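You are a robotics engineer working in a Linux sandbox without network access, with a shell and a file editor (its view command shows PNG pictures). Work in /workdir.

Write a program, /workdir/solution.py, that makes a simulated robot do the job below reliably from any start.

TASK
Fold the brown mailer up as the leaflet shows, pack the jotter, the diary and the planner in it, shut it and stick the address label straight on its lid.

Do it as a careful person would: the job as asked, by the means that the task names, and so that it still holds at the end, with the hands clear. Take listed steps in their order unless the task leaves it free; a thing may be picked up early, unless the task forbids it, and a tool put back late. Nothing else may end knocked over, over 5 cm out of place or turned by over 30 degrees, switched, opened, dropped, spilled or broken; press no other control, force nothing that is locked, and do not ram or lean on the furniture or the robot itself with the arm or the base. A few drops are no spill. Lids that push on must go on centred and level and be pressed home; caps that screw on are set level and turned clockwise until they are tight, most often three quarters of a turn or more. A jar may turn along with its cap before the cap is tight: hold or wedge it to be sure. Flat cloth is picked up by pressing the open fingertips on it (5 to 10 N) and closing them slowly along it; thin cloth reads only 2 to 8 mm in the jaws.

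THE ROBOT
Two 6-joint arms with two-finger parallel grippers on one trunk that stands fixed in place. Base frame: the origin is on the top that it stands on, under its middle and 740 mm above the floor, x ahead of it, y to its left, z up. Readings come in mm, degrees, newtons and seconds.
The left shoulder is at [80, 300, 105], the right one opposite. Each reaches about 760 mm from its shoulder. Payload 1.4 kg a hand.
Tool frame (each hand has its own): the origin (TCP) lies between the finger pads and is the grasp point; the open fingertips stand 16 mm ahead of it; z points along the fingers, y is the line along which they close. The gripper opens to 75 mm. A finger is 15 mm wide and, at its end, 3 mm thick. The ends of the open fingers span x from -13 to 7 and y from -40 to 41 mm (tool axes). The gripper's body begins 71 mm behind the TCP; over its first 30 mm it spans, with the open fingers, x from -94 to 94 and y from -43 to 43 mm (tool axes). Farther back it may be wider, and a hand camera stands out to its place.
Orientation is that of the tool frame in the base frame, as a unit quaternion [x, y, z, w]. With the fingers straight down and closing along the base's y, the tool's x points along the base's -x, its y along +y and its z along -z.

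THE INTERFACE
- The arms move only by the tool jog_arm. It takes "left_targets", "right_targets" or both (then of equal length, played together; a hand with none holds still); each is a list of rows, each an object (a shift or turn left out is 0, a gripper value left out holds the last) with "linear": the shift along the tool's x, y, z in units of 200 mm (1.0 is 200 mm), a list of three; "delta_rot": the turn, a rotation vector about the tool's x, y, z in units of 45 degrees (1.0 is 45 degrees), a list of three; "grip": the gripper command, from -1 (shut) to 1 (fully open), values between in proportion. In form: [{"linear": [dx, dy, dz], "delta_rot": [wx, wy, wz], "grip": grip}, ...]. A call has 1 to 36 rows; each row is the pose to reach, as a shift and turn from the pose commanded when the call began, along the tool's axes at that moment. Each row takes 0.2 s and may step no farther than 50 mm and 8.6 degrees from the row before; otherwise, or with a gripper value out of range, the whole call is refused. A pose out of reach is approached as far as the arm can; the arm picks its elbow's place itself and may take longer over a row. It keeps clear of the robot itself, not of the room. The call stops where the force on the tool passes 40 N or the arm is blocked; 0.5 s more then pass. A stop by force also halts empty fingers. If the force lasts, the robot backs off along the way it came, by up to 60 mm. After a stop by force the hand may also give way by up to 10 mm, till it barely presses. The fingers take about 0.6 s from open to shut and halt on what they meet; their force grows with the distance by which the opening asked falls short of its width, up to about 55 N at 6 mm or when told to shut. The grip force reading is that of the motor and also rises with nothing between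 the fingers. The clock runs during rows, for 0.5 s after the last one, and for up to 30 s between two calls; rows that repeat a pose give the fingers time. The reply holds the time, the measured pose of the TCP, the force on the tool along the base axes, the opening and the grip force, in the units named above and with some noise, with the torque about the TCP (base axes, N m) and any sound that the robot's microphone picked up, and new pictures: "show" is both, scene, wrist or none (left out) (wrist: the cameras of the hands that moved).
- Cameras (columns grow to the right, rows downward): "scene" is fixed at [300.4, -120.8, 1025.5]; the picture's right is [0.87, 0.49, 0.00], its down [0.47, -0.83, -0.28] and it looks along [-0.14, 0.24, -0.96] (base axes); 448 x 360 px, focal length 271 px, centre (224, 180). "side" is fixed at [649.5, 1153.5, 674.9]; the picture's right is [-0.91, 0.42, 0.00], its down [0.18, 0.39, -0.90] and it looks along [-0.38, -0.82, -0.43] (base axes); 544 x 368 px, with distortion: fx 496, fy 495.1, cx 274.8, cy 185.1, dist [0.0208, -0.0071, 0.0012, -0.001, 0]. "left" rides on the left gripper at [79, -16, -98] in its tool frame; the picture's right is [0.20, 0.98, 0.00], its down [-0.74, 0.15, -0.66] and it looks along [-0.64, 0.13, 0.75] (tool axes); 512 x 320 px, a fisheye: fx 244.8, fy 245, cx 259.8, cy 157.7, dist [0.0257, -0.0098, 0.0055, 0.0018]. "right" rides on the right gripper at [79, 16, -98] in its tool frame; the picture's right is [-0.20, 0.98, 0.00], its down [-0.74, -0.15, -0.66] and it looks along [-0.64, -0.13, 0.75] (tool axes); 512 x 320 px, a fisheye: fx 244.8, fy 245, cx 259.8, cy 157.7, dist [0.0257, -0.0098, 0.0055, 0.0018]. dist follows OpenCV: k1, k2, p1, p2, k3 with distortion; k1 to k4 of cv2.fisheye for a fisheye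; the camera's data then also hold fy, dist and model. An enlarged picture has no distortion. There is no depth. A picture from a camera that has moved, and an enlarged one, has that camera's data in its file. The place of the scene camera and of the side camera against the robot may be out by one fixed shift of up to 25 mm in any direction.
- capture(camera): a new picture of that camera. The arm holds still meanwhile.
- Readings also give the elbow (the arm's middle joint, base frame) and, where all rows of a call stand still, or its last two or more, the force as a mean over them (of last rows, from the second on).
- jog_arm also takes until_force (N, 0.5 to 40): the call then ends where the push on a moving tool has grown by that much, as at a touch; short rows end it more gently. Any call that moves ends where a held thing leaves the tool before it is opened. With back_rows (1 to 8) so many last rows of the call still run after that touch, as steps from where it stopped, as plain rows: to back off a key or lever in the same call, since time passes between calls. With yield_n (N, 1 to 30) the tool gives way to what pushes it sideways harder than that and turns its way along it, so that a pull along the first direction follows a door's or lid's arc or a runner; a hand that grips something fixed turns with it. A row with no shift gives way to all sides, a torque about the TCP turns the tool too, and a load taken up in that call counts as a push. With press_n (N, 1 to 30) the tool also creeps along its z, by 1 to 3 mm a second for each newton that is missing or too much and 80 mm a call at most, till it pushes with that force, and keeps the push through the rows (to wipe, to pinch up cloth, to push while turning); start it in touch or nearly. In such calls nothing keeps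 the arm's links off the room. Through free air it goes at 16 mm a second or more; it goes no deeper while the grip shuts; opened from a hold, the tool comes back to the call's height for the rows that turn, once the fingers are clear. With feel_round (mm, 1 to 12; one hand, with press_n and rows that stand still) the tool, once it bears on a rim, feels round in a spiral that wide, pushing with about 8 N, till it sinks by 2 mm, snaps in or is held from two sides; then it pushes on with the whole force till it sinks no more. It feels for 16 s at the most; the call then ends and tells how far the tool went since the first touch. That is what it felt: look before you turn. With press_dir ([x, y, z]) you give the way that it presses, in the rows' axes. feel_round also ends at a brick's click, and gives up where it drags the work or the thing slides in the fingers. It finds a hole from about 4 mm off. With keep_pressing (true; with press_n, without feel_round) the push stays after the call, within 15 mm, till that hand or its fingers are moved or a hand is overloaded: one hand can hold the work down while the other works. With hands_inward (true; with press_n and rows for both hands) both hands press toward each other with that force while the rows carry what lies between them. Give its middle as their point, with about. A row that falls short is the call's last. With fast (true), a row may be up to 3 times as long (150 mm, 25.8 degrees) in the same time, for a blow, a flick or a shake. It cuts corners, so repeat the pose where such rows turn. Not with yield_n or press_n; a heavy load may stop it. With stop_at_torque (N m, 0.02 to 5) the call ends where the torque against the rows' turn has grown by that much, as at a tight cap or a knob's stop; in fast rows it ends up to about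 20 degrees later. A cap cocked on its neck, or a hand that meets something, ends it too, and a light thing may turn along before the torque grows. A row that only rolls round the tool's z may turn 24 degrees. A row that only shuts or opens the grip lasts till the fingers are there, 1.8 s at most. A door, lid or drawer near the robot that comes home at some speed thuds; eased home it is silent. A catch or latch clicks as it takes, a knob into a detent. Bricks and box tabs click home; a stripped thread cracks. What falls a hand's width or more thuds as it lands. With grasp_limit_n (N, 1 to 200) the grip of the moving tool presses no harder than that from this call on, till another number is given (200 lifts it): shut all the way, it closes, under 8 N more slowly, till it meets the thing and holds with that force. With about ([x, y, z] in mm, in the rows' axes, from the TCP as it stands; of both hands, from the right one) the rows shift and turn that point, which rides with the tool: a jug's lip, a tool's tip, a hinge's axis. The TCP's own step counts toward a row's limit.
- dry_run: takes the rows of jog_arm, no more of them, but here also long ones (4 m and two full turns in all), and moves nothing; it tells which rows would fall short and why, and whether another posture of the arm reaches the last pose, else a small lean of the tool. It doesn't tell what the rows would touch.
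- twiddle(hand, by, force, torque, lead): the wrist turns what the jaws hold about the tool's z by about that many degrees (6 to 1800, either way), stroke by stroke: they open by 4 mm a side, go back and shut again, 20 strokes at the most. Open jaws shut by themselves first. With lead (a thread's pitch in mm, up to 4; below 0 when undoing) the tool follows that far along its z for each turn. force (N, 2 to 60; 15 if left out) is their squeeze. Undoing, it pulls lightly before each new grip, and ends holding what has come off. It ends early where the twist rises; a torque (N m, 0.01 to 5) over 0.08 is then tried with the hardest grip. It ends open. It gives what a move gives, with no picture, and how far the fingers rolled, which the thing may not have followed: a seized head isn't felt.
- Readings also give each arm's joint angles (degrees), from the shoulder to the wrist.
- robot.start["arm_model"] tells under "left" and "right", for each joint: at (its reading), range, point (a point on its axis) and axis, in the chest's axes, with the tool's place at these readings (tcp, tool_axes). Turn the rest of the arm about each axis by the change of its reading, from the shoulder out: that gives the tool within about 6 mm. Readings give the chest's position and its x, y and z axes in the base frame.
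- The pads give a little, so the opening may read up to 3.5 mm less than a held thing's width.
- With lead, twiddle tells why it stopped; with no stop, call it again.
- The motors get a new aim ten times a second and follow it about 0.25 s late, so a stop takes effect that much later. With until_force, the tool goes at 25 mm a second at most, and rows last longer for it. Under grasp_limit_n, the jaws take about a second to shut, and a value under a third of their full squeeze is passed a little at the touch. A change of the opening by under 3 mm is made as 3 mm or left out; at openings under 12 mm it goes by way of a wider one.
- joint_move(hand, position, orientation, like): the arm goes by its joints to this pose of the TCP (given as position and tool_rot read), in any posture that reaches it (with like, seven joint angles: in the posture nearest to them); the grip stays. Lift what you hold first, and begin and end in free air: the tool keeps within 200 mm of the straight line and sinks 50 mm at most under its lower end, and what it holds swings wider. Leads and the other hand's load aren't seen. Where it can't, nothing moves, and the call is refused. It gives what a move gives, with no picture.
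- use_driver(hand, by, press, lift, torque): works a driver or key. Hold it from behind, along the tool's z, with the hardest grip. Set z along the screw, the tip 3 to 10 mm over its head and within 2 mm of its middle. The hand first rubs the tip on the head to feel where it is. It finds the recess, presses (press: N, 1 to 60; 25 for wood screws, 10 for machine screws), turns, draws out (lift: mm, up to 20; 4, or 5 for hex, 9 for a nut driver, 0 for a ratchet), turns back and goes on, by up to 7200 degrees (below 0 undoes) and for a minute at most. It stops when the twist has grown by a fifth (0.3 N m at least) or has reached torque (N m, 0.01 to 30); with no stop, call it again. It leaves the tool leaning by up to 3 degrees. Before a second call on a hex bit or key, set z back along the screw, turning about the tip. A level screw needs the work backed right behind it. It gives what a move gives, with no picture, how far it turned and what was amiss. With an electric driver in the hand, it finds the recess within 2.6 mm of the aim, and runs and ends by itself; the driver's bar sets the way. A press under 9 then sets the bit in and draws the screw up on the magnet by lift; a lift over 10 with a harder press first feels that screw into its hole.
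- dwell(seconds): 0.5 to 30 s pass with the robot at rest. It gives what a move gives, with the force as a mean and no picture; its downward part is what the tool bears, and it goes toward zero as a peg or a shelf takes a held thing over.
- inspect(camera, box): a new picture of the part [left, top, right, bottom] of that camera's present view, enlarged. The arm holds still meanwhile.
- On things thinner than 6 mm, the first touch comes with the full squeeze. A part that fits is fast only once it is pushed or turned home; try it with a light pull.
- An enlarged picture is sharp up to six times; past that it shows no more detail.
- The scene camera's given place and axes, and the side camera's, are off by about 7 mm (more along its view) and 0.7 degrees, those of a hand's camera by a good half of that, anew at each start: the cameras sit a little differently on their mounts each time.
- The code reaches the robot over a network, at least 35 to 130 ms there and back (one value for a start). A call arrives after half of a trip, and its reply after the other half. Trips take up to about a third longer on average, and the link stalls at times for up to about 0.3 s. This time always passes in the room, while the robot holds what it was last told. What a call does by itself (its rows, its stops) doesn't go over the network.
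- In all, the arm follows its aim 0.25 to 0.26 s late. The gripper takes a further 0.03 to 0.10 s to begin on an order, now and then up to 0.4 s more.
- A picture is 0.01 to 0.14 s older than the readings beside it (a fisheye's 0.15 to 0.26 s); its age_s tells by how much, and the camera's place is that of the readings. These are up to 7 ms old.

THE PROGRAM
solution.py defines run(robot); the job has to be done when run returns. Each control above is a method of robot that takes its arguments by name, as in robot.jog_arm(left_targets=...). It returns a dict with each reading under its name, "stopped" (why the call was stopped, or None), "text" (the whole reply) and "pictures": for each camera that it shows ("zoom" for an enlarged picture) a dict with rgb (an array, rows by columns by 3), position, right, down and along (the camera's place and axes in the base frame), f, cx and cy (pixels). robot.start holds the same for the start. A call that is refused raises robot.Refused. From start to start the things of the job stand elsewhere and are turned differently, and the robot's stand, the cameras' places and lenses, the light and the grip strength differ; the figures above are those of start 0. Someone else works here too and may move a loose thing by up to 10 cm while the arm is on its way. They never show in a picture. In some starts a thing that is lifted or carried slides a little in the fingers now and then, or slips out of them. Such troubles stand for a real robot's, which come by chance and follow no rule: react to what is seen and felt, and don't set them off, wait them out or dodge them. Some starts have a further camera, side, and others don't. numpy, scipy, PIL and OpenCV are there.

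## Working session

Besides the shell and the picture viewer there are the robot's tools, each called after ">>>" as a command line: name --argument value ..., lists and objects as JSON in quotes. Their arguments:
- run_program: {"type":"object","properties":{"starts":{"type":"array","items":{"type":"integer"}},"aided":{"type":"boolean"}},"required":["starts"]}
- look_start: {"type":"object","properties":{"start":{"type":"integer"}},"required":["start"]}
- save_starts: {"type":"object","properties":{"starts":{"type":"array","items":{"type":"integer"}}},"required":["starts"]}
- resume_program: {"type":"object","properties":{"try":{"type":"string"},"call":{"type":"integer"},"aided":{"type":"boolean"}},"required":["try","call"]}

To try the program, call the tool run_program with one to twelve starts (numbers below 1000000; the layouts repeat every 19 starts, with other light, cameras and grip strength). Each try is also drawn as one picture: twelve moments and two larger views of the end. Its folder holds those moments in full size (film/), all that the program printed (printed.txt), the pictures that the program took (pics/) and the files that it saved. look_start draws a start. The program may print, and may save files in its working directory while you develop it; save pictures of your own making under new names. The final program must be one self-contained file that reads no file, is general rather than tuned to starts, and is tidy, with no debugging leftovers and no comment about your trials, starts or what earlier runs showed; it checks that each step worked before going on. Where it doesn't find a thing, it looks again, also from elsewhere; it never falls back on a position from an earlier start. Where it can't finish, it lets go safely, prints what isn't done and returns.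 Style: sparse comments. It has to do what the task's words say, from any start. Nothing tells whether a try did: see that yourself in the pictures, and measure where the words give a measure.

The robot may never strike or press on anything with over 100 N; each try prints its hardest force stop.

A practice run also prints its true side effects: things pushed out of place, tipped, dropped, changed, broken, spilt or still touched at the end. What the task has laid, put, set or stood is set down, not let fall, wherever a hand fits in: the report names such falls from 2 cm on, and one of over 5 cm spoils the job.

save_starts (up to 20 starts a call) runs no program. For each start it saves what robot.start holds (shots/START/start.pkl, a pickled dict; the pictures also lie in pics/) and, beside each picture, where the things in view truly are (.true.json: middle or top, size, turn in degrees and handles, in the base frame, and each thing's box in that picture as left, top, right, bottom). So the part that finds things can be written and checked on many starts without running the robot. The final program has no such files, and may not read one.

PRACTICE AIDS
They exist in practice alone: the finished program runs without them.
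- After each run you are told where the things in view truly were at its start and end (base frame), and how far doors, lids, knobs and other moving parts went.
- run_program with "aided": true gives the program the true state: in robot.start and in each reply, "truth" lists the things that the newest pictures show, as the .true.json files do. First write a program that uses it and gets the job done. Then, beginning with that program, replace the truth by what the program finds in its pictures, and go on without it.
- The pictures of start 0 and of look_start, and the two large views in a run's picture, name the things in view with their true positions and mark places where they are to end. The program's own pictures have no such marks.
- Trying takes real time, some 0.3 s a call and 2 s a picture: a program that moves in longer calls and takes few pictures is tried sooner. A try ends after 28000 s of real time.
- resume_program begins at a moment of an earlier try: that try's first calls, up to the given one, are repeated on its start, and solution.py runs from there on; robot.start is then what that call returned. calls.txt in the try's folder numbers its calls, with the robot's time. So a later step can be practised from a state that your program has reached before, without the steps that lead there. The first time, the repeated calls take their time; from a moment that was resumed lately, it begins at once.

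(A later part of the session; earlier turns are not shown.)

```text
truly, at the start (base frame, mm): brown mailer middle [234.0, 171.0, 2.0], turned 86.0 degrees; jotter middle [255.0, -159.0, 8.0], turned 106.0 degrees; brown mailer inside top [230.0, 171.0, 3.0], turned 86.0 degrees; diary middle [142.0, -140.0, 8.0], turned 112.0 degrees; planner middle [30.0, -107.0, 8.0], turned 93.0 degrees; address label middle [65.0, 536.0, 75.0], turned 104.0 degrees; brown mailer right front ear middle [332.0, 286.0, 2.0], turned to -0.0 degrees (shut 90.0, open 0.0); brown mailer front wall middle [325.0, 165.0, 2.0], turned to 0.0 degrees (shut 90.0, open 0.0); brown mailer right outer wall middle [242.0, 302.0, 2.0], turned to -0.0 degrees (shut 90.0, open 0.0); brown mailer right wall top middle [245.0, 338.0, 2.0], turned to 0.0 degrees (shut 90.0, open 0.0); brown mailer right inner wall middle [247.0, 373.0, 2.0], turned to 0.0 degrees (shut 90.0, open 0.0); spare roller middle [208.0, -300.0, 17.0], turned 90.0 degrees; brown mailer right back ear middle [152.0, 298.0, 2.0], turned to 0.0 degrees (shut 90.0, open 0.0); nylon spacer middle [148.0, -450.0, 122.0], turned 90.0 degrees; rubber roller middle [148.0, -450.0, 145.0], turned 90.0 degrees; worn roller middle [148.0, -450.0, 99.0], turned 90.0 degrees
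truly, at the end (base frame, mm): brown mailer middle [237.0, 111.0, 2.0], turned 150.0 degrees; jotter middle [236.0, 111.0, 11.0], turned 67.0 degrees; brown mailer inside top [235.0, 107.0, 3.0], turned 150.0 degrees; diary middle [240.0, 115.0, 26.0], turned 61.0 degrees; planner middle [239.0, 112.0, 42.0], turned 60.0 degrees; address label middle [238.0, 109.0, 66.0], turned -30.0 degrees; spare roller middle [208.0, -300.0, 17.0], turned 90.0 degrees; brown mailer left back ear middle [304.0, 36.0, 32.0], turned to 89.5 degrees (shut 90.0, open 0.0); brown mailer left wall top middle [320.0, 64.0, 67.0], turned to 80.3 degrees (shut 90.0, open 0.0); spindle nut middle [148.0, -450.0, 191.0], turned 90.0 degrees; steel collar middle [148.0, -450.0, 167.0], turned 90.0 degrees; rubber roller middle [148.0, -450.0, 145.0], turned 90.0 degrees; nylon spacer middle [148.0, -450.0, 122.0], turned 90.0 degrees; brown mailer left outer wall middle [323.0, 62.0, 34.0], turned to 89.7 degrees (shut 90.0, open 0.0); worn roller middle [148.0, -450.0, 99.0], turned 90.0 degrees; brown mailer left inner wall middle [316.0, 66.0, 36.0], turned to 99.0 degrees (shut 90.0, open 0.0)
truly, parts that move: brown mailer right front ear turns from 90 (shut) to 0 (open) degrees: -0 at the start, -32.3 to 170.2 on the way, 89.6 at the end; brown mailer front wall turns from 90 (shut) to 0 (open) degrees: 0 at the start, 0 to 149.3 on the way, 89.4 at the end; brown mailer right outer wall turns from 90 (shut) to 0 (open) degrees: -0 at the start, -0 to 90.7 on the way, 89.7 at the end; brown mailer right wall top turns from 90 (shut) to 0 (open) degrees: 0 at the start, 0 to 80.8 on the way, 79.7 at the end; brown mailer right inner wall turns from 90 (shut) to 0 (open) degrees: 0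 at the start, 0 to 116.8 on the way, 99.6 at the end; brown mailer right back ear turns from 90 (shut) to 0 (open) degrees: 0 at the start, -14.1 to 165.4 on the way, 89.5 at the end; brown mailer left inner wall turns from 90 (shut) to 0 (open) degrees: 0 at the start, 0 to 109.9 on the way, 99 at the end; brown mailer back wall turns from 90 (shut) to 0 (open) degrees: -0 at the start, -1.5 to 148.3 on the way, 91 at the end
The mailer is folded, packed, shut and labelled.

start 209: the program ran to its end; ended at 1547 s after 544 calls; force stops 0; side effects: none; picture: runs/104_start209/film.png
truly, at the start (base frame, mm): brown mailer middle [207.0, 160.0, 2.0], turned 93.0 degrees; jotter middle [252.0, -154.0, 8.0], turned 119.0 degrees; brown mailer inside top [203.0, 160.0, 3.0], turned 93.0 degrees; diary middle [135.0, -105.0, 8.0], turned 88.0 degrees; planner middle [26.0, -101.0, 8.0], turned 79.0 degrees; address label middle [49.0, 506.0, 75.0], turned 91.0 degrees; brown mailer right front ear middle [290.0, 286.0, 2.0], turned to -0.0 degrees (shut 90.0, open 0.0); brown mailer front wall middle [298.0, 165.0, 2.0], turned to 0.0 degrees (shut 90.0, open 0.0); spare roller middle [208.0, -300.0, 17.0], turned 90.0 degrees; brown mailer right outer wall middle [200.0, 291.0, 2.0], turned to -0.0 degrees (shut 90.0, open 0.0); brown mailer right wall top middle [198.0, 327.0, 2.0], turned to 0.0 degrees (shut 90.0, open 0.0); brown mailer right inner wall middle [196.0, 362.0, 2.0], turned to 0.0 degrees (shut 90.0, open 0.0); nylon spacer middle [148.0, -450.0, 122.0], turned 90.0 degrees; rubber roller middle [148.0, -450.0, 145.0], turned 90.0 degrees; worn roller middle [148.0, -450.0, 99.0], turned 90.0 degrees; steel collar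 middle [148.0, -450.0, 167.0], turned 90.0 degrees
truly, at the end (base frame, mm): brown mailer middle [232.0, 94.0, 2.0], turned 150.0 degrees; jotter middle [231.0, 94.0, 11.0], turned -109.0 degrees; brown mailer inside top [230.0, 91.0, 3.0], turned 150.0 degrees; diary middle [231.0, 99.0, 26.0], turned 59.0 degrees; planner middle [231.0, 95.0, 42.0], turned 59.0 degrees; address label middle [233.0, 93.0, 66.0], turned -32.0 degrees; spare roller middle [208.0, -300.0, 17.0], turned 90.0 degrees; spindle nut middle [148.0, -450.0, 191.0], turned 90.0 degrees; bronze bush middle [148.0, -450.0, 178.0], turned 90.0 degrees; steel collar middle [148.0, -450.0, 167.0], turned 90.0 degrees; brown mailer left back ear middle [298.0, 18.0, 32.0], turned to 89.5 degrees (shut 90.0, open 0.0); rubber roller middle [148.0, -450.0, 145.0], turned 90.0 degrees; brown mailer left wall top middle [314.0, 46.0, 67.0], turned to 83.4 degrees (shut 90.0, open 0.0); nylon spacer middle [148.0, -450.0, 122.0], turned 90.0 degrees; worn roller middle [148.0, -450.0, 99.0], turned 90.0 degrees; brown mailer left outer wall middle [317.0, 44.0, 34.0], turned to 89.6 degrees (shut 90.0, open 0.0)
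truly, parts that move: brown mailer right front ear turns from 90 (shut) to 0 (open) degrees: -0 at the start, -32.7 to 165.3 on the way, 89.5 at the end; brown mailer front wall turns from 90 (shut) to 0 (open) degrees: 0 at the start, 0 to 149.4 on the way, 89.3 at the end; brown mailer right outer wall turns from 90 (shut) to 0 (open) degrees: -0 at the start, -0 to 90.6 on the way, 89.6 at the end; brown mailer right wall top turns from 90 (shut) to 0 (open) degrees: 0 at the start, -0.1 to 83.3 on the way, 83.3 at the end; brown mailer right inner wall turns from 90 (shut) to 0 (open) degrees: 0 at the start, 0 to 103.2 on the way, 96.1 at the end; brown mailer left inner wall turns from 90 (shut) to 0 (open) degrees: 0 at the start, 0 to 111.5 on the way, 95.9 at the end; brown mailer left front ear turns from 90 (shut) to 0 (open) degrees: -0 at the start, -32.7 to 166.4 on the way, 89.5 at the end; brown mailer left outer wall turns from 90 (shut) to 0 (open) degrees: -0 at the start, -0 to 90.9 on the way, 89.6 at the end
The mailer is folded, packed, shut and labelled.

start 210: the program ran to its end; ended at 1458 s after 538 calls; force stops 0; side effects: none; picture: runs/104_start210/film.png
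truly, at the start (base frame, mm): brown mailer middle [240.0, 153.0, 2.0], turned 84.0 degrees; jotter middle [303.0, -129.0, 8.0], turned 105.0 degrees; brown mailer inside top [236.0, 154.0, 3.0], turned 84.0 degrees; diary middle [193.0, -196.0, 8.0], turned 93.0 degrees; planner middle [83.0, -112.0, 8.0], turned 106.0 degrees; address label middle [217.0, 475.0, 75.0], turned 107.0 degrees; brown mailer right front ear middle [341.0, 265.0, 2.0], turned to -0.0 degrees (shut 90.0, open 0.0); spare roller middle [258.0, -350.0, 17.0], turned 90.0 degrees; brown mailer right wall top middle [256.0, 319.0, 2.0], turned to 0.0 degrees (shut 90.0, open 0.0); brown mailer right outer wall middle [253.0, 284.0, 2.0], turned to -0.0 degrees (shut 90.0, open 0.0); brown mailer right inner wall middle [259.0, 354.0, 2.0], turned to 0.0 degrees (shut 90.0, open 0.0); brown mailer front wall middle [331.0, 144.0, 2.0], turned to 0.0 degrees (shut 90.0, open 0.0); brown mailer right back ear middle [162.0, 283.0, 2.0], turned to 0.0 degrees (shut 90.0, open 0.0); nylon spacer middle [198.0, -500.0, 122.0], turned 90.0 degrees; rubber roller middle [198.0, -500.0, 145.0], turned 90.0 degrees; worn roller middle [198.0, -500.0, 99.0], turned 90.0 degrees
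truly, at the end (base frame, mm): brown mailer middle [225.0, 81.0, 2.0], turned 138.0 degrees; jotter middle [227.0, 83.0, 11.0], turned 53.0 degrees; brown mailer inside top [223.0, 78.0, 3.0], turned 138.0 degrees; diary middle [224.0, 87.0, 26.0], turned 47.0 degrees; planner middle [226.0, 89.0, 42.0], turned 49.0 degrees; address label middle [225.0, 87.0, 66.0], turned -41.0 degrees; spare roller middle [258.0, -349.0, 17.0], turned 93.0 degrees; label feeder middle [176.0, 462.0, 38.0], turned 107.0 degrees; bronze bush middle [198.0, -500.0, 178.0], turned 90.0 degrees; spindle nut middle [198.0, -500.0, 191.0], turned 90.0 degrees; steel collar middle [198.0, -500.0, 167.0], turned 90.0 degrees; rubber roller middle [198.0, -500.0, 145.0], turned 90.0 degrees; brown mailer left wall top middle [296.0, 17.0, 67.0], turned to 85.3 degrees (shut 90.0, open 0.0); nylon spacer middle [198.0, -500.0, 122.0], turned 90.0 degrees; worn roller middle [198.0, -500.0, 99.0], turned 90.0 degrees; brown mailer left back ear middle [274.0, -7.0, 32.0], turned to 89.5 degrees (shut 90.0, open 0.0)
truly, parts that move: brown mailer right front ear turns from 90 (shut) to 0 (open) degrees: -0 at the start, -38 to 167.3 on the way, 89.6 at the end; brown mailer right wall top turns from 90 (shut) to 0 (open) degrees: 0 at the start, 0 to 83.5 on the way, 83.5 at the end; brown mailer right outer wall turns from 90 (shut) to 0 (open) degrees: -0 at the start, -0 to 90.6 on the way, 89.6 at the end; brown mailer right inner wall turns from 90 (shut) to 0 (open) degrees: 0 at the start, 0 to 100.1 on the way, 95.8 at the end; brown mailer front wall turns from 90 (shut) to 0 (open) degrees: 0 at the start, 0 to 150.7 on the way, 89.3 at the end; brown mailer right back ear turns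 from 90 (shut) to 0 (open) degrees: 0 at the start, -14 to 165 on the way, 89.5 at the end; brown mailer back wall turns from 90 (shut) to 0 (open) degrees: -0 at the start, -1.6 to 148.3 on the way, 91 at the end; brown mailer left front ear turns from 90 (shut) to 0 (open) degrees: -0 at the start, -38 to 161 on the way, 89.5 at the end
The mailer is folded, packed, shut and labelled.

start 211: the program ran to its end; ended at 1484 s after 539 calls; force stops 0; side effects: none; picture: runs/104_start211/film.png
truly, at the start (base frame, mm): brown mailer middle [249.0, 128.0, 2.0], turned 118.0 degrees; jotter middle [296.0, -147.0, 8.0], turned 74.0 degrees; brown mailer inside top [246.0, 127.0, 3.0], turned 118.0 degrees; diary middle [179.0, -147.0, 8.0], turned 99.0 degrees; planner middle [71.0, -163.0, 8.0], turned 81.0 degrees; address label middle [236.0, 465.0, 75.0], turned 100.0 degrees; brown mailer right front ear middle [272.0, 278.0, 2.0], turned to -0.0 degrees (shut 90.0, open 0.0); brown mailer front wall middle [330.0, 171.0, 2.0], turned to 0.0 degrees (shut 90.0, open 0.0); spare roller middle [258.0, -350.0, 17.0], turned 90.0 degrees; brown mailer right outer wall middle [188.0, 244.0, 2.0], turned to -0.0 degrees (shut 90.0, open 0.0); brown mailer right wall top middle [171.0, 276.0, 2.0], turned to 0.0 degrees (shut 90.0, open 0.0); brown mailer left front ear middle [385.0, 63.0, 2.0], turned to -0.0 degrees (shut 90.0, open 0.0); brown mailer right inner wall middle [155.0, 307.0, 2.0], turned to 0.0 degrees (shut 90.0, open 0.0); label feeder middle [194.0, 458.0, 38.0], turned 100.0 degrees; brown mailer left inner wall middle [343.0, -50.0, 2.0], turned to 0.0 degrees (shut 90.0, open 0.0); rubber roller middle [198.0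, -500.0, 53.0], turned 90.0 degrees
truly, at the end (base frame, mm): brown mailer middle [245.0, 102.0, 2.0], turned 145.0 degrees; jotter middle [247.0, 107.0, 11.0], turned 56.0 degrees; brown mailer inside top [243.0, 99.0, 3.0], turned 145.0 degrees; diary middle [248.0, 104.0, 26.0], turned 54.0 degrees; planner middle [245.0, 108.0, 42.0], turned 56.0 degrees; address label middle [246.0, 106.0, 66.0], turned -36.0 degrees; spare roller middle [258.0, -350.0, 17.0], turned 90.0 degrees; label feeder middle [194.0, 458.0, 38.0], turned 100.0 degrees; brown mailer left wall top middle [323.0, 47.0, 67.0], turned to 85.8 degrees (shut 90.0, open 0.0); brown mailer left back ear middle [304.0, 21.0, 32.0], turned to 89.5 degrees (shut 90.0, open 0.0); rubber roller middle [198.0, -500.0, 53.0], turned 90.0 degrees; brown mailer left outer wall middle [326.0, 45.0, 34.0], turned to 89.6 degrees (shut 90.0, open 0.0); brown mailer left inner wall middle [320.0, 49.0, 35.0], turned to 93.5 degrees (shut 90.0, open 0.0); brown mailer left lid wing middle [311.0, 54.0, 41.0], turned to 103.0 degrees (shut 90.0, open 0.0); brown mailer left front ear middle [342.0, 74.0, 33.0], turned to 89.5 degrees (shut 90.0, open 0.0)
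truly, parts that move: brown mailer right front ear turns from 90 (shut) to 0 (open) degrees: -0 at the start, -31.8 to 157 on the way, 89.5 at the end; brown mailer front wall turns from 90 (shut) to 0 (open) degrees: 0 at the start, 0 to 149.2 on the way, 89.4 at the end; brown mailer right outer wall turns from 90 (shut) to 0 (open) degrees: -0 at the start, -0 to 90.5 on the way, 89.6 at the end; brown mailer right wall top turns from 90 (shut) to 0 (open) degrees: 0 at the start, -0.1 to 83.5 on the way, 83.4 at the end; brown mailer left front ear turns from 90 (shut) to 0 (open) degrees: -0 at the start, -31.8 to 162 on the way, 89.5 at the end; brown mailer right inner wall turns from 90 (shut) to 0 (open) degrees: 0 at the start, -0.1 to 104.9 on the way, 95.9 at the end; brown mailer left inner wall turns from 90 (shut) to 0 (open) degrees: 0 at the start, 0 to 111.1 on the way, 93.5 at the end; brown mailer left wall top turns from 90 (shut) to 0 (open) degrees: 0 at the start, -0.1 to 87.7 on the way, 85.8 at the end
The mailer is folded, packed, shut and labelled.

start 212: the program ran to its end; ended at 1473 s after 534 calls; force stops 0; side effects: none; picture: runs/104_start212/film.png
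truly, at the start (base frame, mm): brown mailer middle [256.0, 107.0, 2.0], turned 91.0 degrees; jotter middle [296.0, -214.0, 8.0], turned 100.0 degrees; brown mailer inside top [252.0, 107.0, 3.0], turned 91.0 degrees; diary middle [177.0, -162.0, 8.0], turned 73.0 degrees; planner middle [56.0, -124.0, 8.0], turned 72.0 degrees; address label middle [224.0, 481.0, 75.0], turned 107.0 degrees; brown mailer right front ear middle [344.0, 229.0, 2.0], turned to -0.0 degrees (shut 90.0, open 0.0); spare roller middle [258.0, -350.0, 17.0], turned 90.0 degrees; brown mailer right inner wall middle [253.0, 309.0, 2.0], turned to 0.0 degrees (shut 90.0, open 0.0); brown mailer right wall top middle [254.0, 274.0, 2.0], turned to 0.0 degrees (shut 90.0, open 0.0); brown mailer right outer wall middle [254.0, 238.0, 2.0], turned to -0.0 degrees (shut 90.0, open 0.0); brown mailer front wall middle [347.0, 108.0, 2.0], turned to 0.0 degrees (shut 90.0, open 0.0); brown mailer right back ear middle [164.0, 226.0, 2.0], turned to 0.0 degrees (shut 90.0, open 0.0); brown mailer left inner wall middle [259.0, -95.0, 2.0], turned to 0.0 degrees (shut 90.0, open 0.0); rubber roller middle [198.0, -500.0, 145.0], turned 90.0 degrees; worn roller middle [198.0, -500.0, 99.0], turned 90.0 degrees
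truly, at the end (base frame, mm): brown mailer middle [242.0, 102.0, 2.0], turned 147.0 degrees; jotter middle [249.0, 105.0, 11.0], turned 60.0 degrees; brown mailer inside top [240.0, 98.0, 3.0], turned 147.0 degrees; diary middle [245.0, 107.0, 26.0], turned 60.0 degrees; planner middle [244.0, 104.0, 42.0], turned 59.0 degrees; address label middle [245.0, 103.0, 66.0], turned -32.0 degrees; spare roller middle [258.0, -350.0, 17.0], turned 90.0 degrees; label feeder middle [183.0, 469.0, 38.0], turned 107.0 degrees; spindle nut middle [198.0, -500.0, 191.0], turned 90.0 degrees; bronze bush middle [198.0, -500.0, 178.0], turned 90.0 degrees; steel collar middle [198.0, -500.0, 167.0], turned 90.0 degrees; rubber roller middle [198.0, -500.0, 145.0], turned 90.0 degrees; brown mailer left wall top middle [322.0, 50.0, 67.0], turned to 83.3 degrees (shut 90.0, open 0.0); brown mailer left back ear middle [305.0, 23.0, 32.0], turned to 89.5 degrees (shut 90.0, open 0.0); worn roller middle [198.0, -500.0, 99.0], turned 90.0 degrees; brown mailer left outer wall middle [325.0, 48.0, 34.0], turned to 89.6 degrees (shut 90.0, open 0.0)
truly, parts that move: brown mailer right front ear turns from 90 (shut) to 0 (open) degrees: -0 at the start, -36 to 165.7 on the way, 89.5 at the end; brown mailer right inner wall turns from 90 (shut) to 0 (open) degrees: 0 at the start, -0.1 to 104.3 on the way, 97.7 at the end; brown mailer right wall top turns from 90 (shut) to 0 (open) degrees: 0 at the start, 0 to 81.6 on the way, 81.6 at the end; brown mailer right outer wall turns from 90 (shut) to 0 (open) degrees: -0 at the start, -0 to 90.5 on the way, 89.6 at the end; brown mailer front wall turns from 90 (shut) to 0 (open) degrees: 0 at the start, 0 to 150.2 on the way, 89.3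 at the end; brown mailer right back ear turns from 90 (shut) to 0 (open) degrees: 0 at the start, -14.2 to 160.3 on the way, 89.5 at the end; brown mailer left inner wall turns from 90 (shut) to 0 (open) degrees: 0 at the start, 0 to 106.6 on the way, 96.1 at the end; brown mailer left wall top turns from 90 (shut) to 0 (open) degrees: 0 at the start, 0 to 83.4 on the way, 83.3 at the end
The mailer is folded, packed, shut and labelled.

start 213: the program ran to its end; ended at 1531 s after 549 calls; force stops 0; side effects: none; picture: runs/104_start213/film.png
truly, at the start (base frame, mm): brown mailer middle [182.0, 125.0, 2.0], turned 100.0 degrees; jotter middle [239.0, -173.0, 8.0], turned 91.0 degrees; brown mailer inside top [178.0, 124.0, 3.0], turned 100.0 degrees; diary middle [135.0, -195.0, 8.0], turned 86.0 degrees; planner middle [5.0, -100.0, 8.0], turned 99.0 degrees; address label middle [235.0, 454.0, 75.0], turned 83.0 degrees; brown mailer right front ear middle [249.0, 260.0, 2.0], turned to -0.0 degrees (shut 90.0, open 0.0); spare roller middle [208.0, -350.0, 17.0], turned 90.0 degrees; brown mailer front wall middle [271.0, 141.0, 2.0], turned to 0.0 degrees (shut 90.0, open 0.0); brown mailer right outer wall middle [158.0, 254.0, 2.0], turned to -0.0 degrees (shut 90.0, open 0.0); brown mailer right wall top middle [152.0, 289.0, 2.0], turned to 0.0 degrees (shut 90.0, open 0.0); label feeder middle [192.0, 460.0, 38.0], turned 83.0 degrees; brown mailer right inner wall middle [146.0, 324.0, 2.0], turned to 0.0 degrees (shut 90.0, open 0.0); brown mailer left inner wall middle [217.0, -74.0, 2.0], turned to 0.0 degrees (shut 90.0, open 0.0); brown mailer left front ear middle [292.0, 21.0, 2.0], turned to -0.0 degrees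 (shut 90.0, open 0.0); rubber roller middle [148.0, -500.0, 145.0], turned 90.0 degrees
truly, at the end (base frame, mm): brown mailer middle [245.0, 97.0, 2.0], turned 148.0 degrees; jotter middle [243.0, 98.0, 11.0], turned 65.0 degrees; brown mailer inside top [243.0, 94.0, 3.0], turned 148.0 degrees; diary middle [246.0, 96.0, 26.0], turned 57.0 degrees; planner middle [249.0, 98.0, 42.0], turned 58.0 degrees; address label middle [244.0, 98.0, 66.0], turned -34.0 degrees; label feeder middle [192.0, 460.0, 38.0], turned 83.0 degrees; spare roller middle [208.0, -350.0, 17.0], turned 90.0 degrees; brown mailer left back ear middle [308.0, 19.0, 32.0], turned to 89.5 degrees (shut 90.0, open 0.0); brown mailer left wall top middle [326.0, 46.0, 67.0], turned to 83.7 degrees (shut 90.0, open 0.0); brown mailer left outer wall middle [328.0, 44.0, 34.0], turned to 89.6 degrees (shut 90.0, open 0.0); brown mailer left inner wall middle [322.0, 48.0, 35.0], turned to 95.6 degrees (shut 90.0, open 0.0); brown mailer left lid wing middle [314.0, 52.0, 41.0], turned to 103.0 degrees (shut 90.0, open 0.0); rubber roller middle [148.0, -500.0, 145.0], turned 90.0 degrees; brown mailer left front ear middle [343.0, 74.0, 33.0], turned to 89.5 degrees (shut 90.0, open 0.0); worn roller middle [148.0, -500.0, 99.0], turned 90.0 degrees
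truly, parts that move: brown mailer right front ear turns from 90 (shut) to 0 (open) degrees: -0 at the start, -31.9 to 162.3 on the way, 89.5 at the end; brown mailer front wall turns from 90 (shut) to 0 (open) degrees: 0 at the start, 0 to 149.2 on the way, 89.4 at the end; brown mailer right outer wall turns from 90 (shut) to 0 (open) degrees: -0 at the start, -0 to 90.5 on the way, 89.6 at the end; brown mailer right wall top turns from 90 (shut) to 0 (open) degrees: 0 at the start, -0.1 to 84.5 on the way, 84.3 at the end; brown mailer right inner wall turns from 90 (shut) to 0 (open) degrees: 0 at the start, 0 to 105.9 on the way, 95 at the end; brown mailer left inner wall turns from 90 (shut) to 0 (open) degrees: 0 at the start, 0 to 104.6 on the way, 95.6 at the end; brown mailer left front ear turns from 90 (shut) to 0 (open) degrees: -0 at the start, -31.9 to 164.9 on the way, 89.5 at the end; brown mailer left wall top turns from 90 (shut) to 0 (open) degrees: 0 at the start, -0.1 to 84.3 on the way, 83.7 at the end
The mailer is folded, packed, shut and labelled.

start 214: the program ran to its end; ended at 1437 s after 516 calls; force stops 0; side effects: none; picture: runs/104_start214/film.png
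truly, at the start (base frame, mm): brown mailer middle [212.0, 170.0, 2.0], turned 85.0 degrees; jotter middle [317.0, -94.0, 8.0], turned 109.0 degrees; brown mailer inside top [208.0, 170.0, 3.0], turned 85.0 degrees; diary middle [195.0, -138.0, 8.0], turned 87.0 degrees; planner middle [74.0, -103.0, 8.0], turned 85.0 degrees; address label middle [176.0, 510.0, 75.0], turned 111.0 degrees; brown mailer right front ear middle [313.0, 283.0, 2.0], turned to -0.0 degrees (shut 90.0, open 0.0); spare roller middle [258.0, -300.0, 17.0], turned 90.0 degrees; brown mailer front wall middle [303.0, 162.0, 2.0], turned to 0.0 degrees (shut 90.0, open 0.0); brown mailer right outer wall middle [224.0, 300.0, 2.0], turned to -0.0 degrees (shut 90.0, open 0.0); brown mailer right wall top middle [227.0, 336.0, 2.0], turned to 0.0 degrees (shut 90.0, open 0.0); brown mailer right inner wall middle [230.0, 371.0, 2.0], turned to 0.0 degrees (shut 90.0, open 0.0); nylon spacer middle [198.0, -450.0, 122.0], turned 90.0 degrees; rubber roller middle [198.0, -450.0, 145.0], turned 90.0 degrees; worn roller middle [198.0, -450.0, 99.0], turned 90.0 degrees; steel collar middle [198.0, -450.0, 167.0], turned 90.0 degrees
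truly, at the end (base frame, mm): brown mailer middle [232.0, 105.0, 2.0], turned 145.0 degrees; jotter middle [233.0, 104.0, 11.0], turned 57.0 degrees; brown mailer inside top [230.0, 102.0, 3.0], turned 145.0 degrees; diary middle [234.0, 105.0, 26.0], turned 55.0 degrees; planner middle [235.0, 105.0, 42.0], turned 53.0 degrees; address label middle [232.0, 107.0, 66.0], turned -35.0 degrees; spare roller middle [258.0, -300.0, 17.0], turned 90.0 degrees; steel collar middle [198.0, -450.0, 167.0], turned 90.0 degrees; rubber roller middle [198.0, -450.0, 145.0], turned 90.0 degrees; nylon spacer middle [198.0, -450.0, 122.0], turned 90.0 degrees; worn roller middle [198.0, -450.0, 99.0], turned 90.0 degrees; nylon spacer middle [198.0, -450.0, 76.0], turned 90.0 degrees; label feeder middle [136.0, 495.0, 38.0], turned 111.0 degrees; rubber roller middle [198.0, -450.0, 53.0], turned 90.0 degrees; brown mailer left wall top middle [310.0, 50.0, 67.0], turned to 81.8 degrees (shut 90.0, open 0.0); brown mailer left back ear middle [291.0, 24.0, 32.0], turned to 89.5 degrees (shut 90.0, open 0.0)
truly, parts that move: brown mailer right front ear turns from 90 (shut) to 0 (open) degrees: -0 at the start, -30.5 to 166.7 on the way, 89.5 at the end; brown mailer front wall turns from 90 (shut) to 0 (open) degrees: 0 at the start, 0 to 148.9 on the way, 89.3 at the end; brown mailer right outer wall turns from 90 (shut) to 0 (open) degrees: -0 at the start, -0 to 90.6 on the way, 89.6 at the end; brown mailer right wall top turns from 90 (shut) to 0 (open) degrees: 0 at the start, -0.1 to 82.9 on the way, 82.9 at the end; brown mailer right inner wall turns from 90 (shut) to 0 (open) degrees: 0 at the start, -0.1 to 99.3 on the way, 96.5 at the end; brown mailer left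 inner wall turns from 90 (shut) to 0 (open) degrees: 0 at the start, 0 to 107 on the way, 97.5 at the end; brown mailer left front ear turns from 90 (shut) to 0 (open) degrees: -0 at the start, -30.5 to 163.6 on the way, 89.5 at the end; brown mailer left outer wall turns from 90 (shut) to 0 (open) degrees: -0 at the start, -0 to 90.7 on the way, 89.6 at the end
The mailer is folded, packed, shut and labelled.

start 215: the program ran to its end; ended at 1486 s after 560 calls; force stops 0; side effects: none; picture: runs/104_start215/film.png
truly, at the start (base frame, mm): brown mailer middle [216.0, 123.0, 2.0], turned 119.0 degrees; jotter middle [300.0, -150.0, 8.0], turned 106.0 degrees; brown mailer inside top [212.0, 121.0, 3.0], turned 119.0 degrees; diary middle [176.0, -170.0, 8.0], turned 88.0 degrees; planner middle [64.0, -151.0, 8.0], turned 82.0 degrees; address label middle [332.0, 460.0, 75.0], turned 85.0 degrees; spare roller middle [258.0, -350.0, 17.0], turned 90.0 degrees; brown mailer front wall middle [295.0, 168.0, 2.0], turned to 0.0 degrees (shut 90.0, open 0.0); brown mailer right front ear middle [235.0, 273.0, 2.0], turned to -0.0 degrees (shut 90.0, open 0.0); label feeder middle [289.0, 464.0, 38.0], turned 85.0 degrees; brown mailer left front ear middle [354.0, 62.0, 2.0], turned to -0.0 degrees (shut 90.0, open 0.0); brown mailer right outer wall middle [151.0, 237.0, 2.0], turned to -0.0 degrees (shut 90.0, open 0.0); brown mailer left inner wall middle [315.0, -53.0, 2.0], turned to 0.0 degrees (shut 90.0, open 0.0); brown mailer right wall top middle [134.0, 269.0, 2.0], turned to 0.0 degrees (shut 90.0, open 0.0); rubber roller middle [198.0, -500.0, 53.0], turned 90.0 degrees; brown mailer right inner wall middle [116.0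, 299.0, 2.0], turned to 0.0 degrees (shut 90.0, open 0.0)
truly, at the end (base frame, mm): brown mailer middle [244.0, 98.0, 2.0], turned 147.0 degrees; jotter middle [250.0, 101.0, 11.0], turned 61.0 degrees; brown mailer inside top [242.0, 95.0, 3.0], turned 147.0 degrees; diary middle [244.0, 101.0, 26.0], turned 57.0 degrees; planner middle [246.0, 103.0, 42.0], turned 59.0 degrees; address label middle [245.0, 98.0, 66.0], turned -33.0 degrees; label feeder middle [289.0, 464.0, 38.0], turned 85.0 degrees; spare roller middle [258.0, -350.0, 17.0], turned 90.0 degrees; brown mailer left back ear middle [306.0, 20.0, 32.0], turned to 89.5 degrees (shut 90.0, open 0.0); brown mailer left wall top middle [324.0, 46.0, 67.0], turned to 82.6 degrees (shut 90.0, open 0.0); brown mailer left outer wall middle [326.0, 45.0, 34.0], turned to 89.6 degrees (shut 90.0, open 0.0); brown mailer left inner wall middle [321.0, 49.0, 35.0], turned to 96.7 degrees (shut 90.0, open 0.0); brown mailer left lid wing middle [312.0, 53.0, 41.0], turned to 103.0 degrees (shut 90.0, open 0.0); brown mailer left front ear middle [342.0, 74.0, 33.0], turned to 89.5 degrees (shut 90.0, open 0.0)
truly, parts that move: brown mailer front wall turns from 90 (shut) to 0 (open) degrees: 0 at the start, 0 to 148.3 on the way, 89.3 at the end; brown mailer right front ear turns from 90 (shut) to 0 (open) degrees: -0 at the start, -27.8 to 163.5 on the way, 89.5 at the end; brown mailer left front ear turns from 90 (shut) to 0 (open) degrees: -0 at the start, -27.8 to 164.5 on the way, 89.5 at the end; brown mailer right outer wall turns from 90 (shut) to 0 (open) degrees: -0 at the start, -0 to 90.6 on the way, 89.6 at the end; brown mailer left inner wall turns from 90 (shut) to 0 (open) degrees: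 0 at the start, 0 to 99.2 on the way, 96.7 at the end; brown mailer right wall top turns from 90 (shut) to 0 (open) degrees: 0 at the start, 0 to 86.3 on the way, 85.2 at the end; brown mailer right inner wall turns from 90 (shut) to 0 (open) degrees: 0 at the start, 0 to 110.6 on the way, 94.1 at the end; brown mailer left wall top turns from 90 (shut) to 0 (open) degrees: 0 at the start, -0.1 to 82.6 on the way, 82.6 at the end
The mailer is folded, packed, shut and labelled.

start 216: the program ran to its end; ended at 1381 s after 513 calls; force stops 0; side effects: none; picture: runs/104_start216/film.png
truly, at the start (base frame, mm): brown mailer middle [288.0, 221.0, 2.0], turned 89.0 degrees; jotter middle [296.0, -102.0, 8.0], turned 99.0 degrees; brown mailer inside top [284.0, 221.0, 3.0], turned 89.0 degrees; diary middle [126.0, 10.0, 8.0], turned 69.0 degrees; planner middle [162.0, -106.0, 8.0], turned 127.0 degrees; address label middle [135.0, 531.0, 75.0], turned 84.0 degrees; brown mailer right front ear middle [379.0, 341.0, 2.0], turned to -0.0 degrees (shut 90.0, open 0.0); brown mailer front wall middle [379.0, 219.0, 2.0], turned to -0.0 degrees (shut 90.0, open 0.0); brown mailer right outer wall middle [289.0, 352.0, 2.0], turned to -0.0 degrees (shut 90.0, open 0.0); brown mailer right wall top middle [290.0, 388.0, 2.0], turned to 0.0 degrees (shut 90.0, open 0.0); spare roller middle [258.0, -300.0, 17.0], turned 90.0 degrees; brown mailer right inner wall middle [291.0, 423.0, 2.0], turned to 0.0 degrees (shut 90.0, open 0.0); brown mailer left front ear middle [376.0, 98.0, 2.0], turned to -0.0 degrees (shut 90.0, open 0.0); brown mailer right back ear middle [199.0, 343.0, 2.0], turned to 0.0 degrees (shut 90.0, open 0.0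); brown mailer back wall middle [196.0, 222.0, 2.0], turned to -0.0 degrees (shut 90.0, open 0.0); nylon spacer middle [198.0, -450.0, 122.0], turned 90.0 degrees
truly, at the end (base frame, mm): brown mailer middle [228.0, 90.0, 2.0], turned 135.0 degrees; jotter middle [233.0, 93.0, 11.0], turned 44.0 degrees; brown mailer inside top [225.0, 87.0, 3.0], turned 135.0 degrees; diary middle [230.0, 95.0, 26.0], turned 47.0 degrees; planner middle [229.0, 92.0, 42.0], turned 45.0 degrees; address label middle [227.0, 89.0, 66.0], turned -45.0 degrees; spare roller middle [258.0, -300.0, 17.0], turned 90.0 degrees; spindle nut middle [198.0, -450.0, 191.0], turned 90.0 degrees; bronze bush middle [198.0, -450.0, 178.0], turned 90.0 degrees; steel collar middle [198.0, -450.0, 167.0], turned 90.0 degrees; rubber roller middle [198.0, -450.0, 145.0], turned 90.0 degrees; nylon spacer middle [198.0, -450.0, 122.0], turned 90.0 degrees; worn roller middle [198.0, -450.0, 99.0], turned 90.0 degrees; nylon spacer middle [198.0, -450.0, 76.0], turned 90.0 degrees; rubber roller middle [198.0, -450.0, 53.0], turned 90.0 degrees; brown mailer left wall top middle [295.0, 23.0, 67.0], turned to 80.7 degrees (shut 90.0, open 0.0)
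truly, parts that move: brown mailer right front ear turns from 90 (shut) to 0 (open) degrees: -0 at the start, -27.9 to 159.3 on the way, 89.5 at the end; brown mailer front wall turns from 90 (shut) to 0 (open) degrees: -0 at the start, -0 to 148.4 on the way, 89.3 at the end; brown mailer right outer wall turns from 90 (shut) to 0 (open) degrees: -0 at the start, -0 to 90.5 on the way, 89.6 at the end; brown mailer right wall top turns from 90 (shut) to 0 (open) degrees: 0 at the start, 0 to 81 on the way, 81 at the end; brown mailer right inner wall turns from 90 (shut) to 0 (open) degrees: 0 at the start, 0 to 110.2 on the way, 98.3 at the end; brown mailer left front ear turns from 90 (shut) to 0 (open) degrees: -0 at the start, -27.9 to 162.5 on the way, 89.5 at the end; brown mailer right back ear turns from 90 (shut) to 0 (open) degrees: 0 at the start, -13.9 to 164.6 on the way, 89.5 at the end; brown mailer back wall turns from 90 (shut) to 0 (open) degrees: -0 at the start, -1.2 to 148.2 on the way, 91 at the end
The mailer is folded, packed, shut and labelled.
```

```bash
cd /workdir && cat ends.py && python3 ends.py 104 && grep -n -i "stop\|force" runs/104_start208/calls.txt | grep -v "until_force" | head -5 | cut -c1-260
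```

```text
import sys,glob,os,numpy as np
from PIL import Image,ImageDraw
ims=[]
for d in sorted(sum((glob.glob(f'runs/{r}_start*') for r in sys.argv[1:]),[])):
    f=sorted(glob.glob(d+'/pics/*_zoom.png'),key=lambda z:int(os.path.basename(z).split('_')[0]))[-1]
    im=Image.open(f).convert('RGB').resize((448,360)); ImageDraw.Draw(im).text((4,4),d[5:],fill=(255,255,0)); ims.append(im)
c=3; out=Image.new('RGB',(448*c,360*((len(ims)+c-1)//c)))
for k,i in enumerate(ims): out.paste(i,(k%c*448,k//c*360))
out.save('v/a.png')
```

View /workdir/v/a.png

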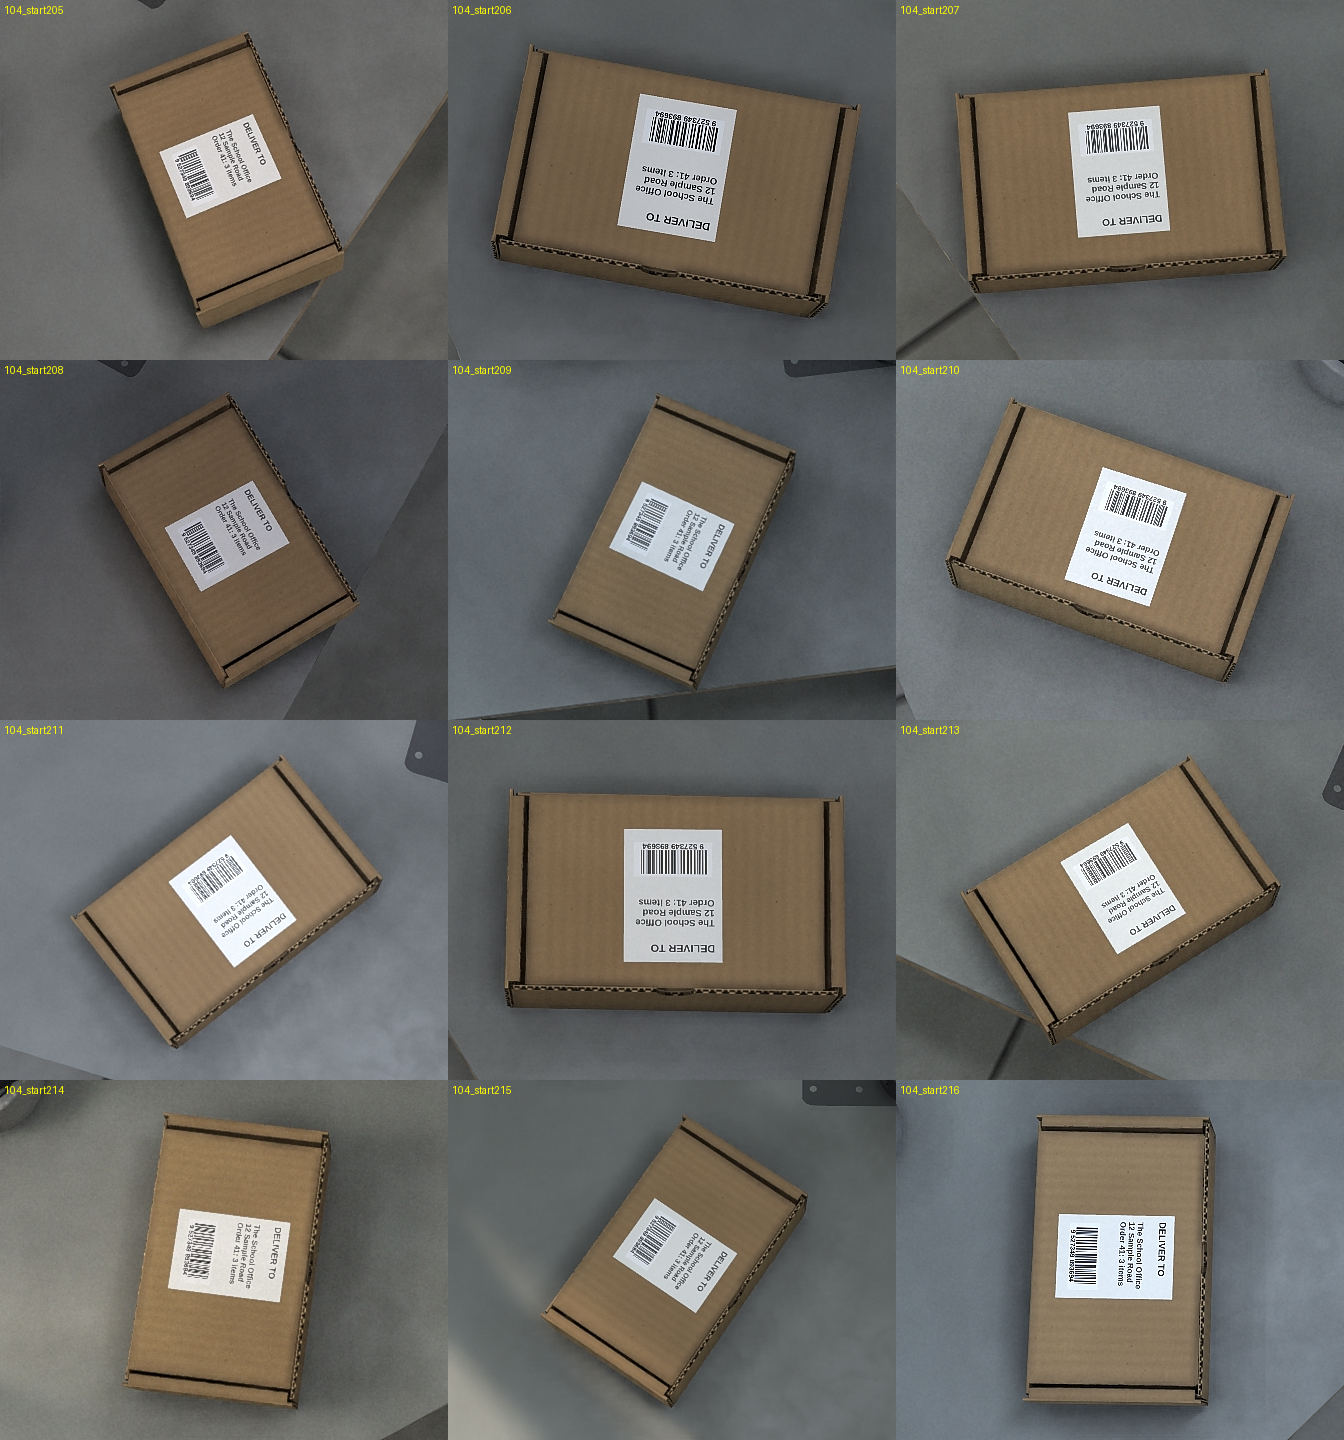

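```bash
cd /workdir; head -3 runs/104_start208/calls.txt | cut -c1-200; grep -n -i "stopp\|passed\| N" runs/104_start208/calls.txt | head -5 | cut -c1-260; ls runs/104_start208; tail -3 runs/104_start208/calls.txt | cut -c1-200; for s in $(seq 205 216); do echo -n "$s: "; grep -c "grasp_limit_n" runs/104_start$s/calls.txt; done
```

```text
1 3.4 s jog_arm
2 3.5 s capture
3 3.8 s inspect
calls.txt
film
film.png
pics
printed.txt
solution.py
516 1433.6 s jog_arm
517 1441.5 s jog_arm
518 1441.6 s inspect
205: 0
206: 0
207: 0
208: 0
209: 0
210: 0
211: 0
212: 0
213: 0
214: 0
215: 0
216: 0
```

```bash
cd /workdir && sed -n '/def fold_tuck/,/def turn_box/p' src/job.py
```

```text
    def fold_tuck(self):
        arm = self.right
        self.rest(arm)
        self.look()
        self.take_front(-70, 15, 89)
        self.move_box(flat_pose(275, 150, 152))
        self.bear_down()

        def at(a, lid):
            K = crease_frame(self.M, {**self.folds, 'lid': lid}, 'tuck')
            return K @ pose(R=rot(EZ, a)) @ pose((38, 0, 73), rot(EY, -85) @ aim(-EX, y=EY))

        self.pinch_panel(arm, lambda: at(0, self.folds['lid']), 50, 45, 'lid')
        lid = self.folds['lid']
        arm.follow([at(a, np.interp(a, (60, 130), (lid, -24))) for a in range(5, 136, 5)])
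        self.wait(15)
        arm.follow([at(a, np.interp(a, (80, 130), (6, -24))) for a in range(130, 79, -5)])
        arm.grip(30)
        arm.withdraw(50)
        self.folds.update(tuck=77, lid=-2)

    def squeeze(self, s):
        """One finger brings the wing round, the other backs the lid, until the two lie flat on each other."""
        arm, name = self.right, 'wing' + SIGN[s]

        def at(a, give=0.0):
            r = np.interp(a, (60, 170), (reach, 32))
            tip = rot(EZ, a) @ vec(r, -1.5, 0)
            span = tip + vec(np.interp(a, (45, 90, 135, 180), (22, 25, 32, r)), 1.5, 0)
            width, lean = min(float(np.linalg.norm(span)), 68), min(42 if s > 0 else 56, 90 - heading(span))
            R = rot(EZ, -lean) @ rot(EY, 5 if s > 0 else -9) @ aim(-EX, y=s * EY)
            return crease_frame(self.M, self.folds, name) @ tip_at(tip + (0, give, -s * 180), R, (-2, s * width / 2, 16)), width

        def sweep(angles, give, **how):
            arm.follow(*map(list, zip(*(at(a, np.interp(a, (0, 20, 50, 105), (0, give, give, 0))) for a in angles))), **how)

        for reach, give in ((43, 12), (40, 9), (45, 15)):
            self.look()
            G, width = at(-22)
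            arm.travel(G @ pose((0, 0, -45)), width)
            arm.line(G, step=10)
            sweep(range(-22, 66, 5), give, hold=1)
            sweep(range(65, 176, 5), give, hold=2)
            folded = 3.7 < arm.grip(0) < 11
            self.wait(25 if folded else 0.5)
            sweep(range(170, 69, -10), 0, hold=1)
            arm.withdraw(60)
            if folded:
                self.folds[name] = 104
                return
            self.rest(arm)
        raise Trouble('a wing of the lid does not fold')

    def fold_wing(self, s):
        self.rest(self.right)
        if s > 0:
            self.take_front(1, 0, 89)
            self.move_box(flat_pose(280, 140, 135))
        else:
            self.move_box(flat_pose(290, 130, 75), flat_pose(275, 145, 10))
        self.bear_down()
        self.squeeze(s)

    def set_for_closing(self):
        self.rest(self.right)
        self.move_box(flat_pose(292, 150, 25))
        self.let_go()
        self.rest(self.left)

    def swing_lid(self):
        """One finger swings the lid down while the other keeps the tuck bent in."""
        arm, rest = self.left, np.clip(self.folds['lid'], -6, 3)

        def at(lid, tuck=114, width=None):
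            K = crease_frame(self.M, {**self.folds, 'lid': lid}, 'tuck')
            lean = np.interp(lid, (5, 68, 78, 96), (30, 41, 66, 100)) + 0.42 * (114 - tuck)
            tip, out = vec(0.25 * (114 - tuck) - 36, -1.5, 0), rot(EZ, tuck) @ -EY
            width = width or (1.5 - out @ tip) / (out @ rot(EZ, -lean) @ EY)
            tip -= np.interp(tuck, (66, 85), (0, 6)) * np.interp(lid, (50, 70), (1, 0.3)) * rot(EZ, -25) @ EX
            return K @ tip_at(tip, rot(EZ, -lean) @ rot(EY, -33) @ aim(-EX, y=EY), (-2, -width / 2, 16)), width

        def play(steps, **how):
            arm.follow(*map(list, zip(*steps)), **how)

        if self.folds['lid'] < 30:
            self.approach(arm, lambda: at(rest - 3, 64, 75)[0] @ pose((0, 0, -40)), 75)
            arm.line(at(rest - 3, 64, 75)[0], step=10)
            play([at(rest + (a - 66) / 5, a) for a in range(66, 115, 3)], hold=1)
            play(map(at, [*range(12, 69, 3), *range(68, 79, 2)]))
        else:
            self.approach(arm, lambda: shift(at(80, width=46)[0], (0, 0, 65)), 46)
        with suppress(Trouble):
            play([at(a, width=46) for a in range(80, 97, 2)], hold=3)
            self.wait(20)
        arm.line(shift(arm.goal, (0, 0, 15)), step=3)
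        arm.line(shift(arm.goal, (0, 0, 50)), step=8)

    def shut(self):
        self.look()
        for _ in range(4):
            self.swing_lid()
            self.folds.update(lid=91, tuck=88)
            self.creases.clear()
            self.rest(self.left)
            self.look()
            lid = self.lid_angle()
            self.note('lid', lid)
            if lid > 83:
                return
            self.folds.update(lid=lid, tuck=76)
            if lid < 30:
                self.take_front(1, 0, 89)
                self.set_for_closing()
                self.look()
        raise Trouble('the lid does not stay shut')

    def lid_angle(self):
        """Seen through the right hand's camera, from low down."""
        views = list(self.eyes.peer(self.right, [self.M[:3, 3] + (0, 0, 60)], (66, 76), 10))
        self.rest(self.right)
        fits = [fit_mailer(view, self.M, {**self.folds, 'lid': lid}, (3, 3, 1.5, 0, 0, 1), {'lid': 12}) for view in views for lid in (91, 65, 10)]
        if not fits:
            raise Trouble('the lid is not to be seen')
        return min(fits, key=lambda fit: fit[0])[2]['lid']

    def find_label(self):
        arm = self.left

        def views():
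            bench = [(x, y, 75) for x in (-40, 390) for y in (370, 700)]
            for G in pose((330, 170, 210), toward(-25, 30)), LEFT_REST, pose((420, 250, 190), toward(-8, 30)):
                arm.travel(G)
                yield self.eyes.scene(bench, margin=12)
            yield from self.eyes.peer(arm, [(250, 500, 75), (120, 580, 75)])

        for view in views():
            T = spot_label(view, flat_pose(190, 560, 0, 75), 210, 60, [FEEDER], 0.5)
            if T is not None and printed(view, T) > 0.05:
                self.label = T
                closer = spot_label(self.eyes.scene([T[:3, 3]], 90), T, 12, 6, [FEEDER], 0.5)
                self.label = T if closer is None else closer
                self.note('label', spot_label.score, self.label_error())
                return
        raise Trouble('the label is not to be seen')

    def label_grasp(self):
        """A pinch of the label's free corner, flat and square if that may be: the fingers' azimuth and dip, and their opening."""
        def worth(az, dip, width):
            G = self.label @ label_pinch(az, dip)
            return min(self.room(self.left, [*pinching(G), shift(G, (0, 0, 70))], width), 4) * 10 - dip - 2 * abs(az - 87)

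        return max(((az, dip, 24 + dip ** 2 / 170) for az in (85, 90) for dip in range(10, 62, 3)), key=lambda p: worth(*p))

    def turn_box(self):
```

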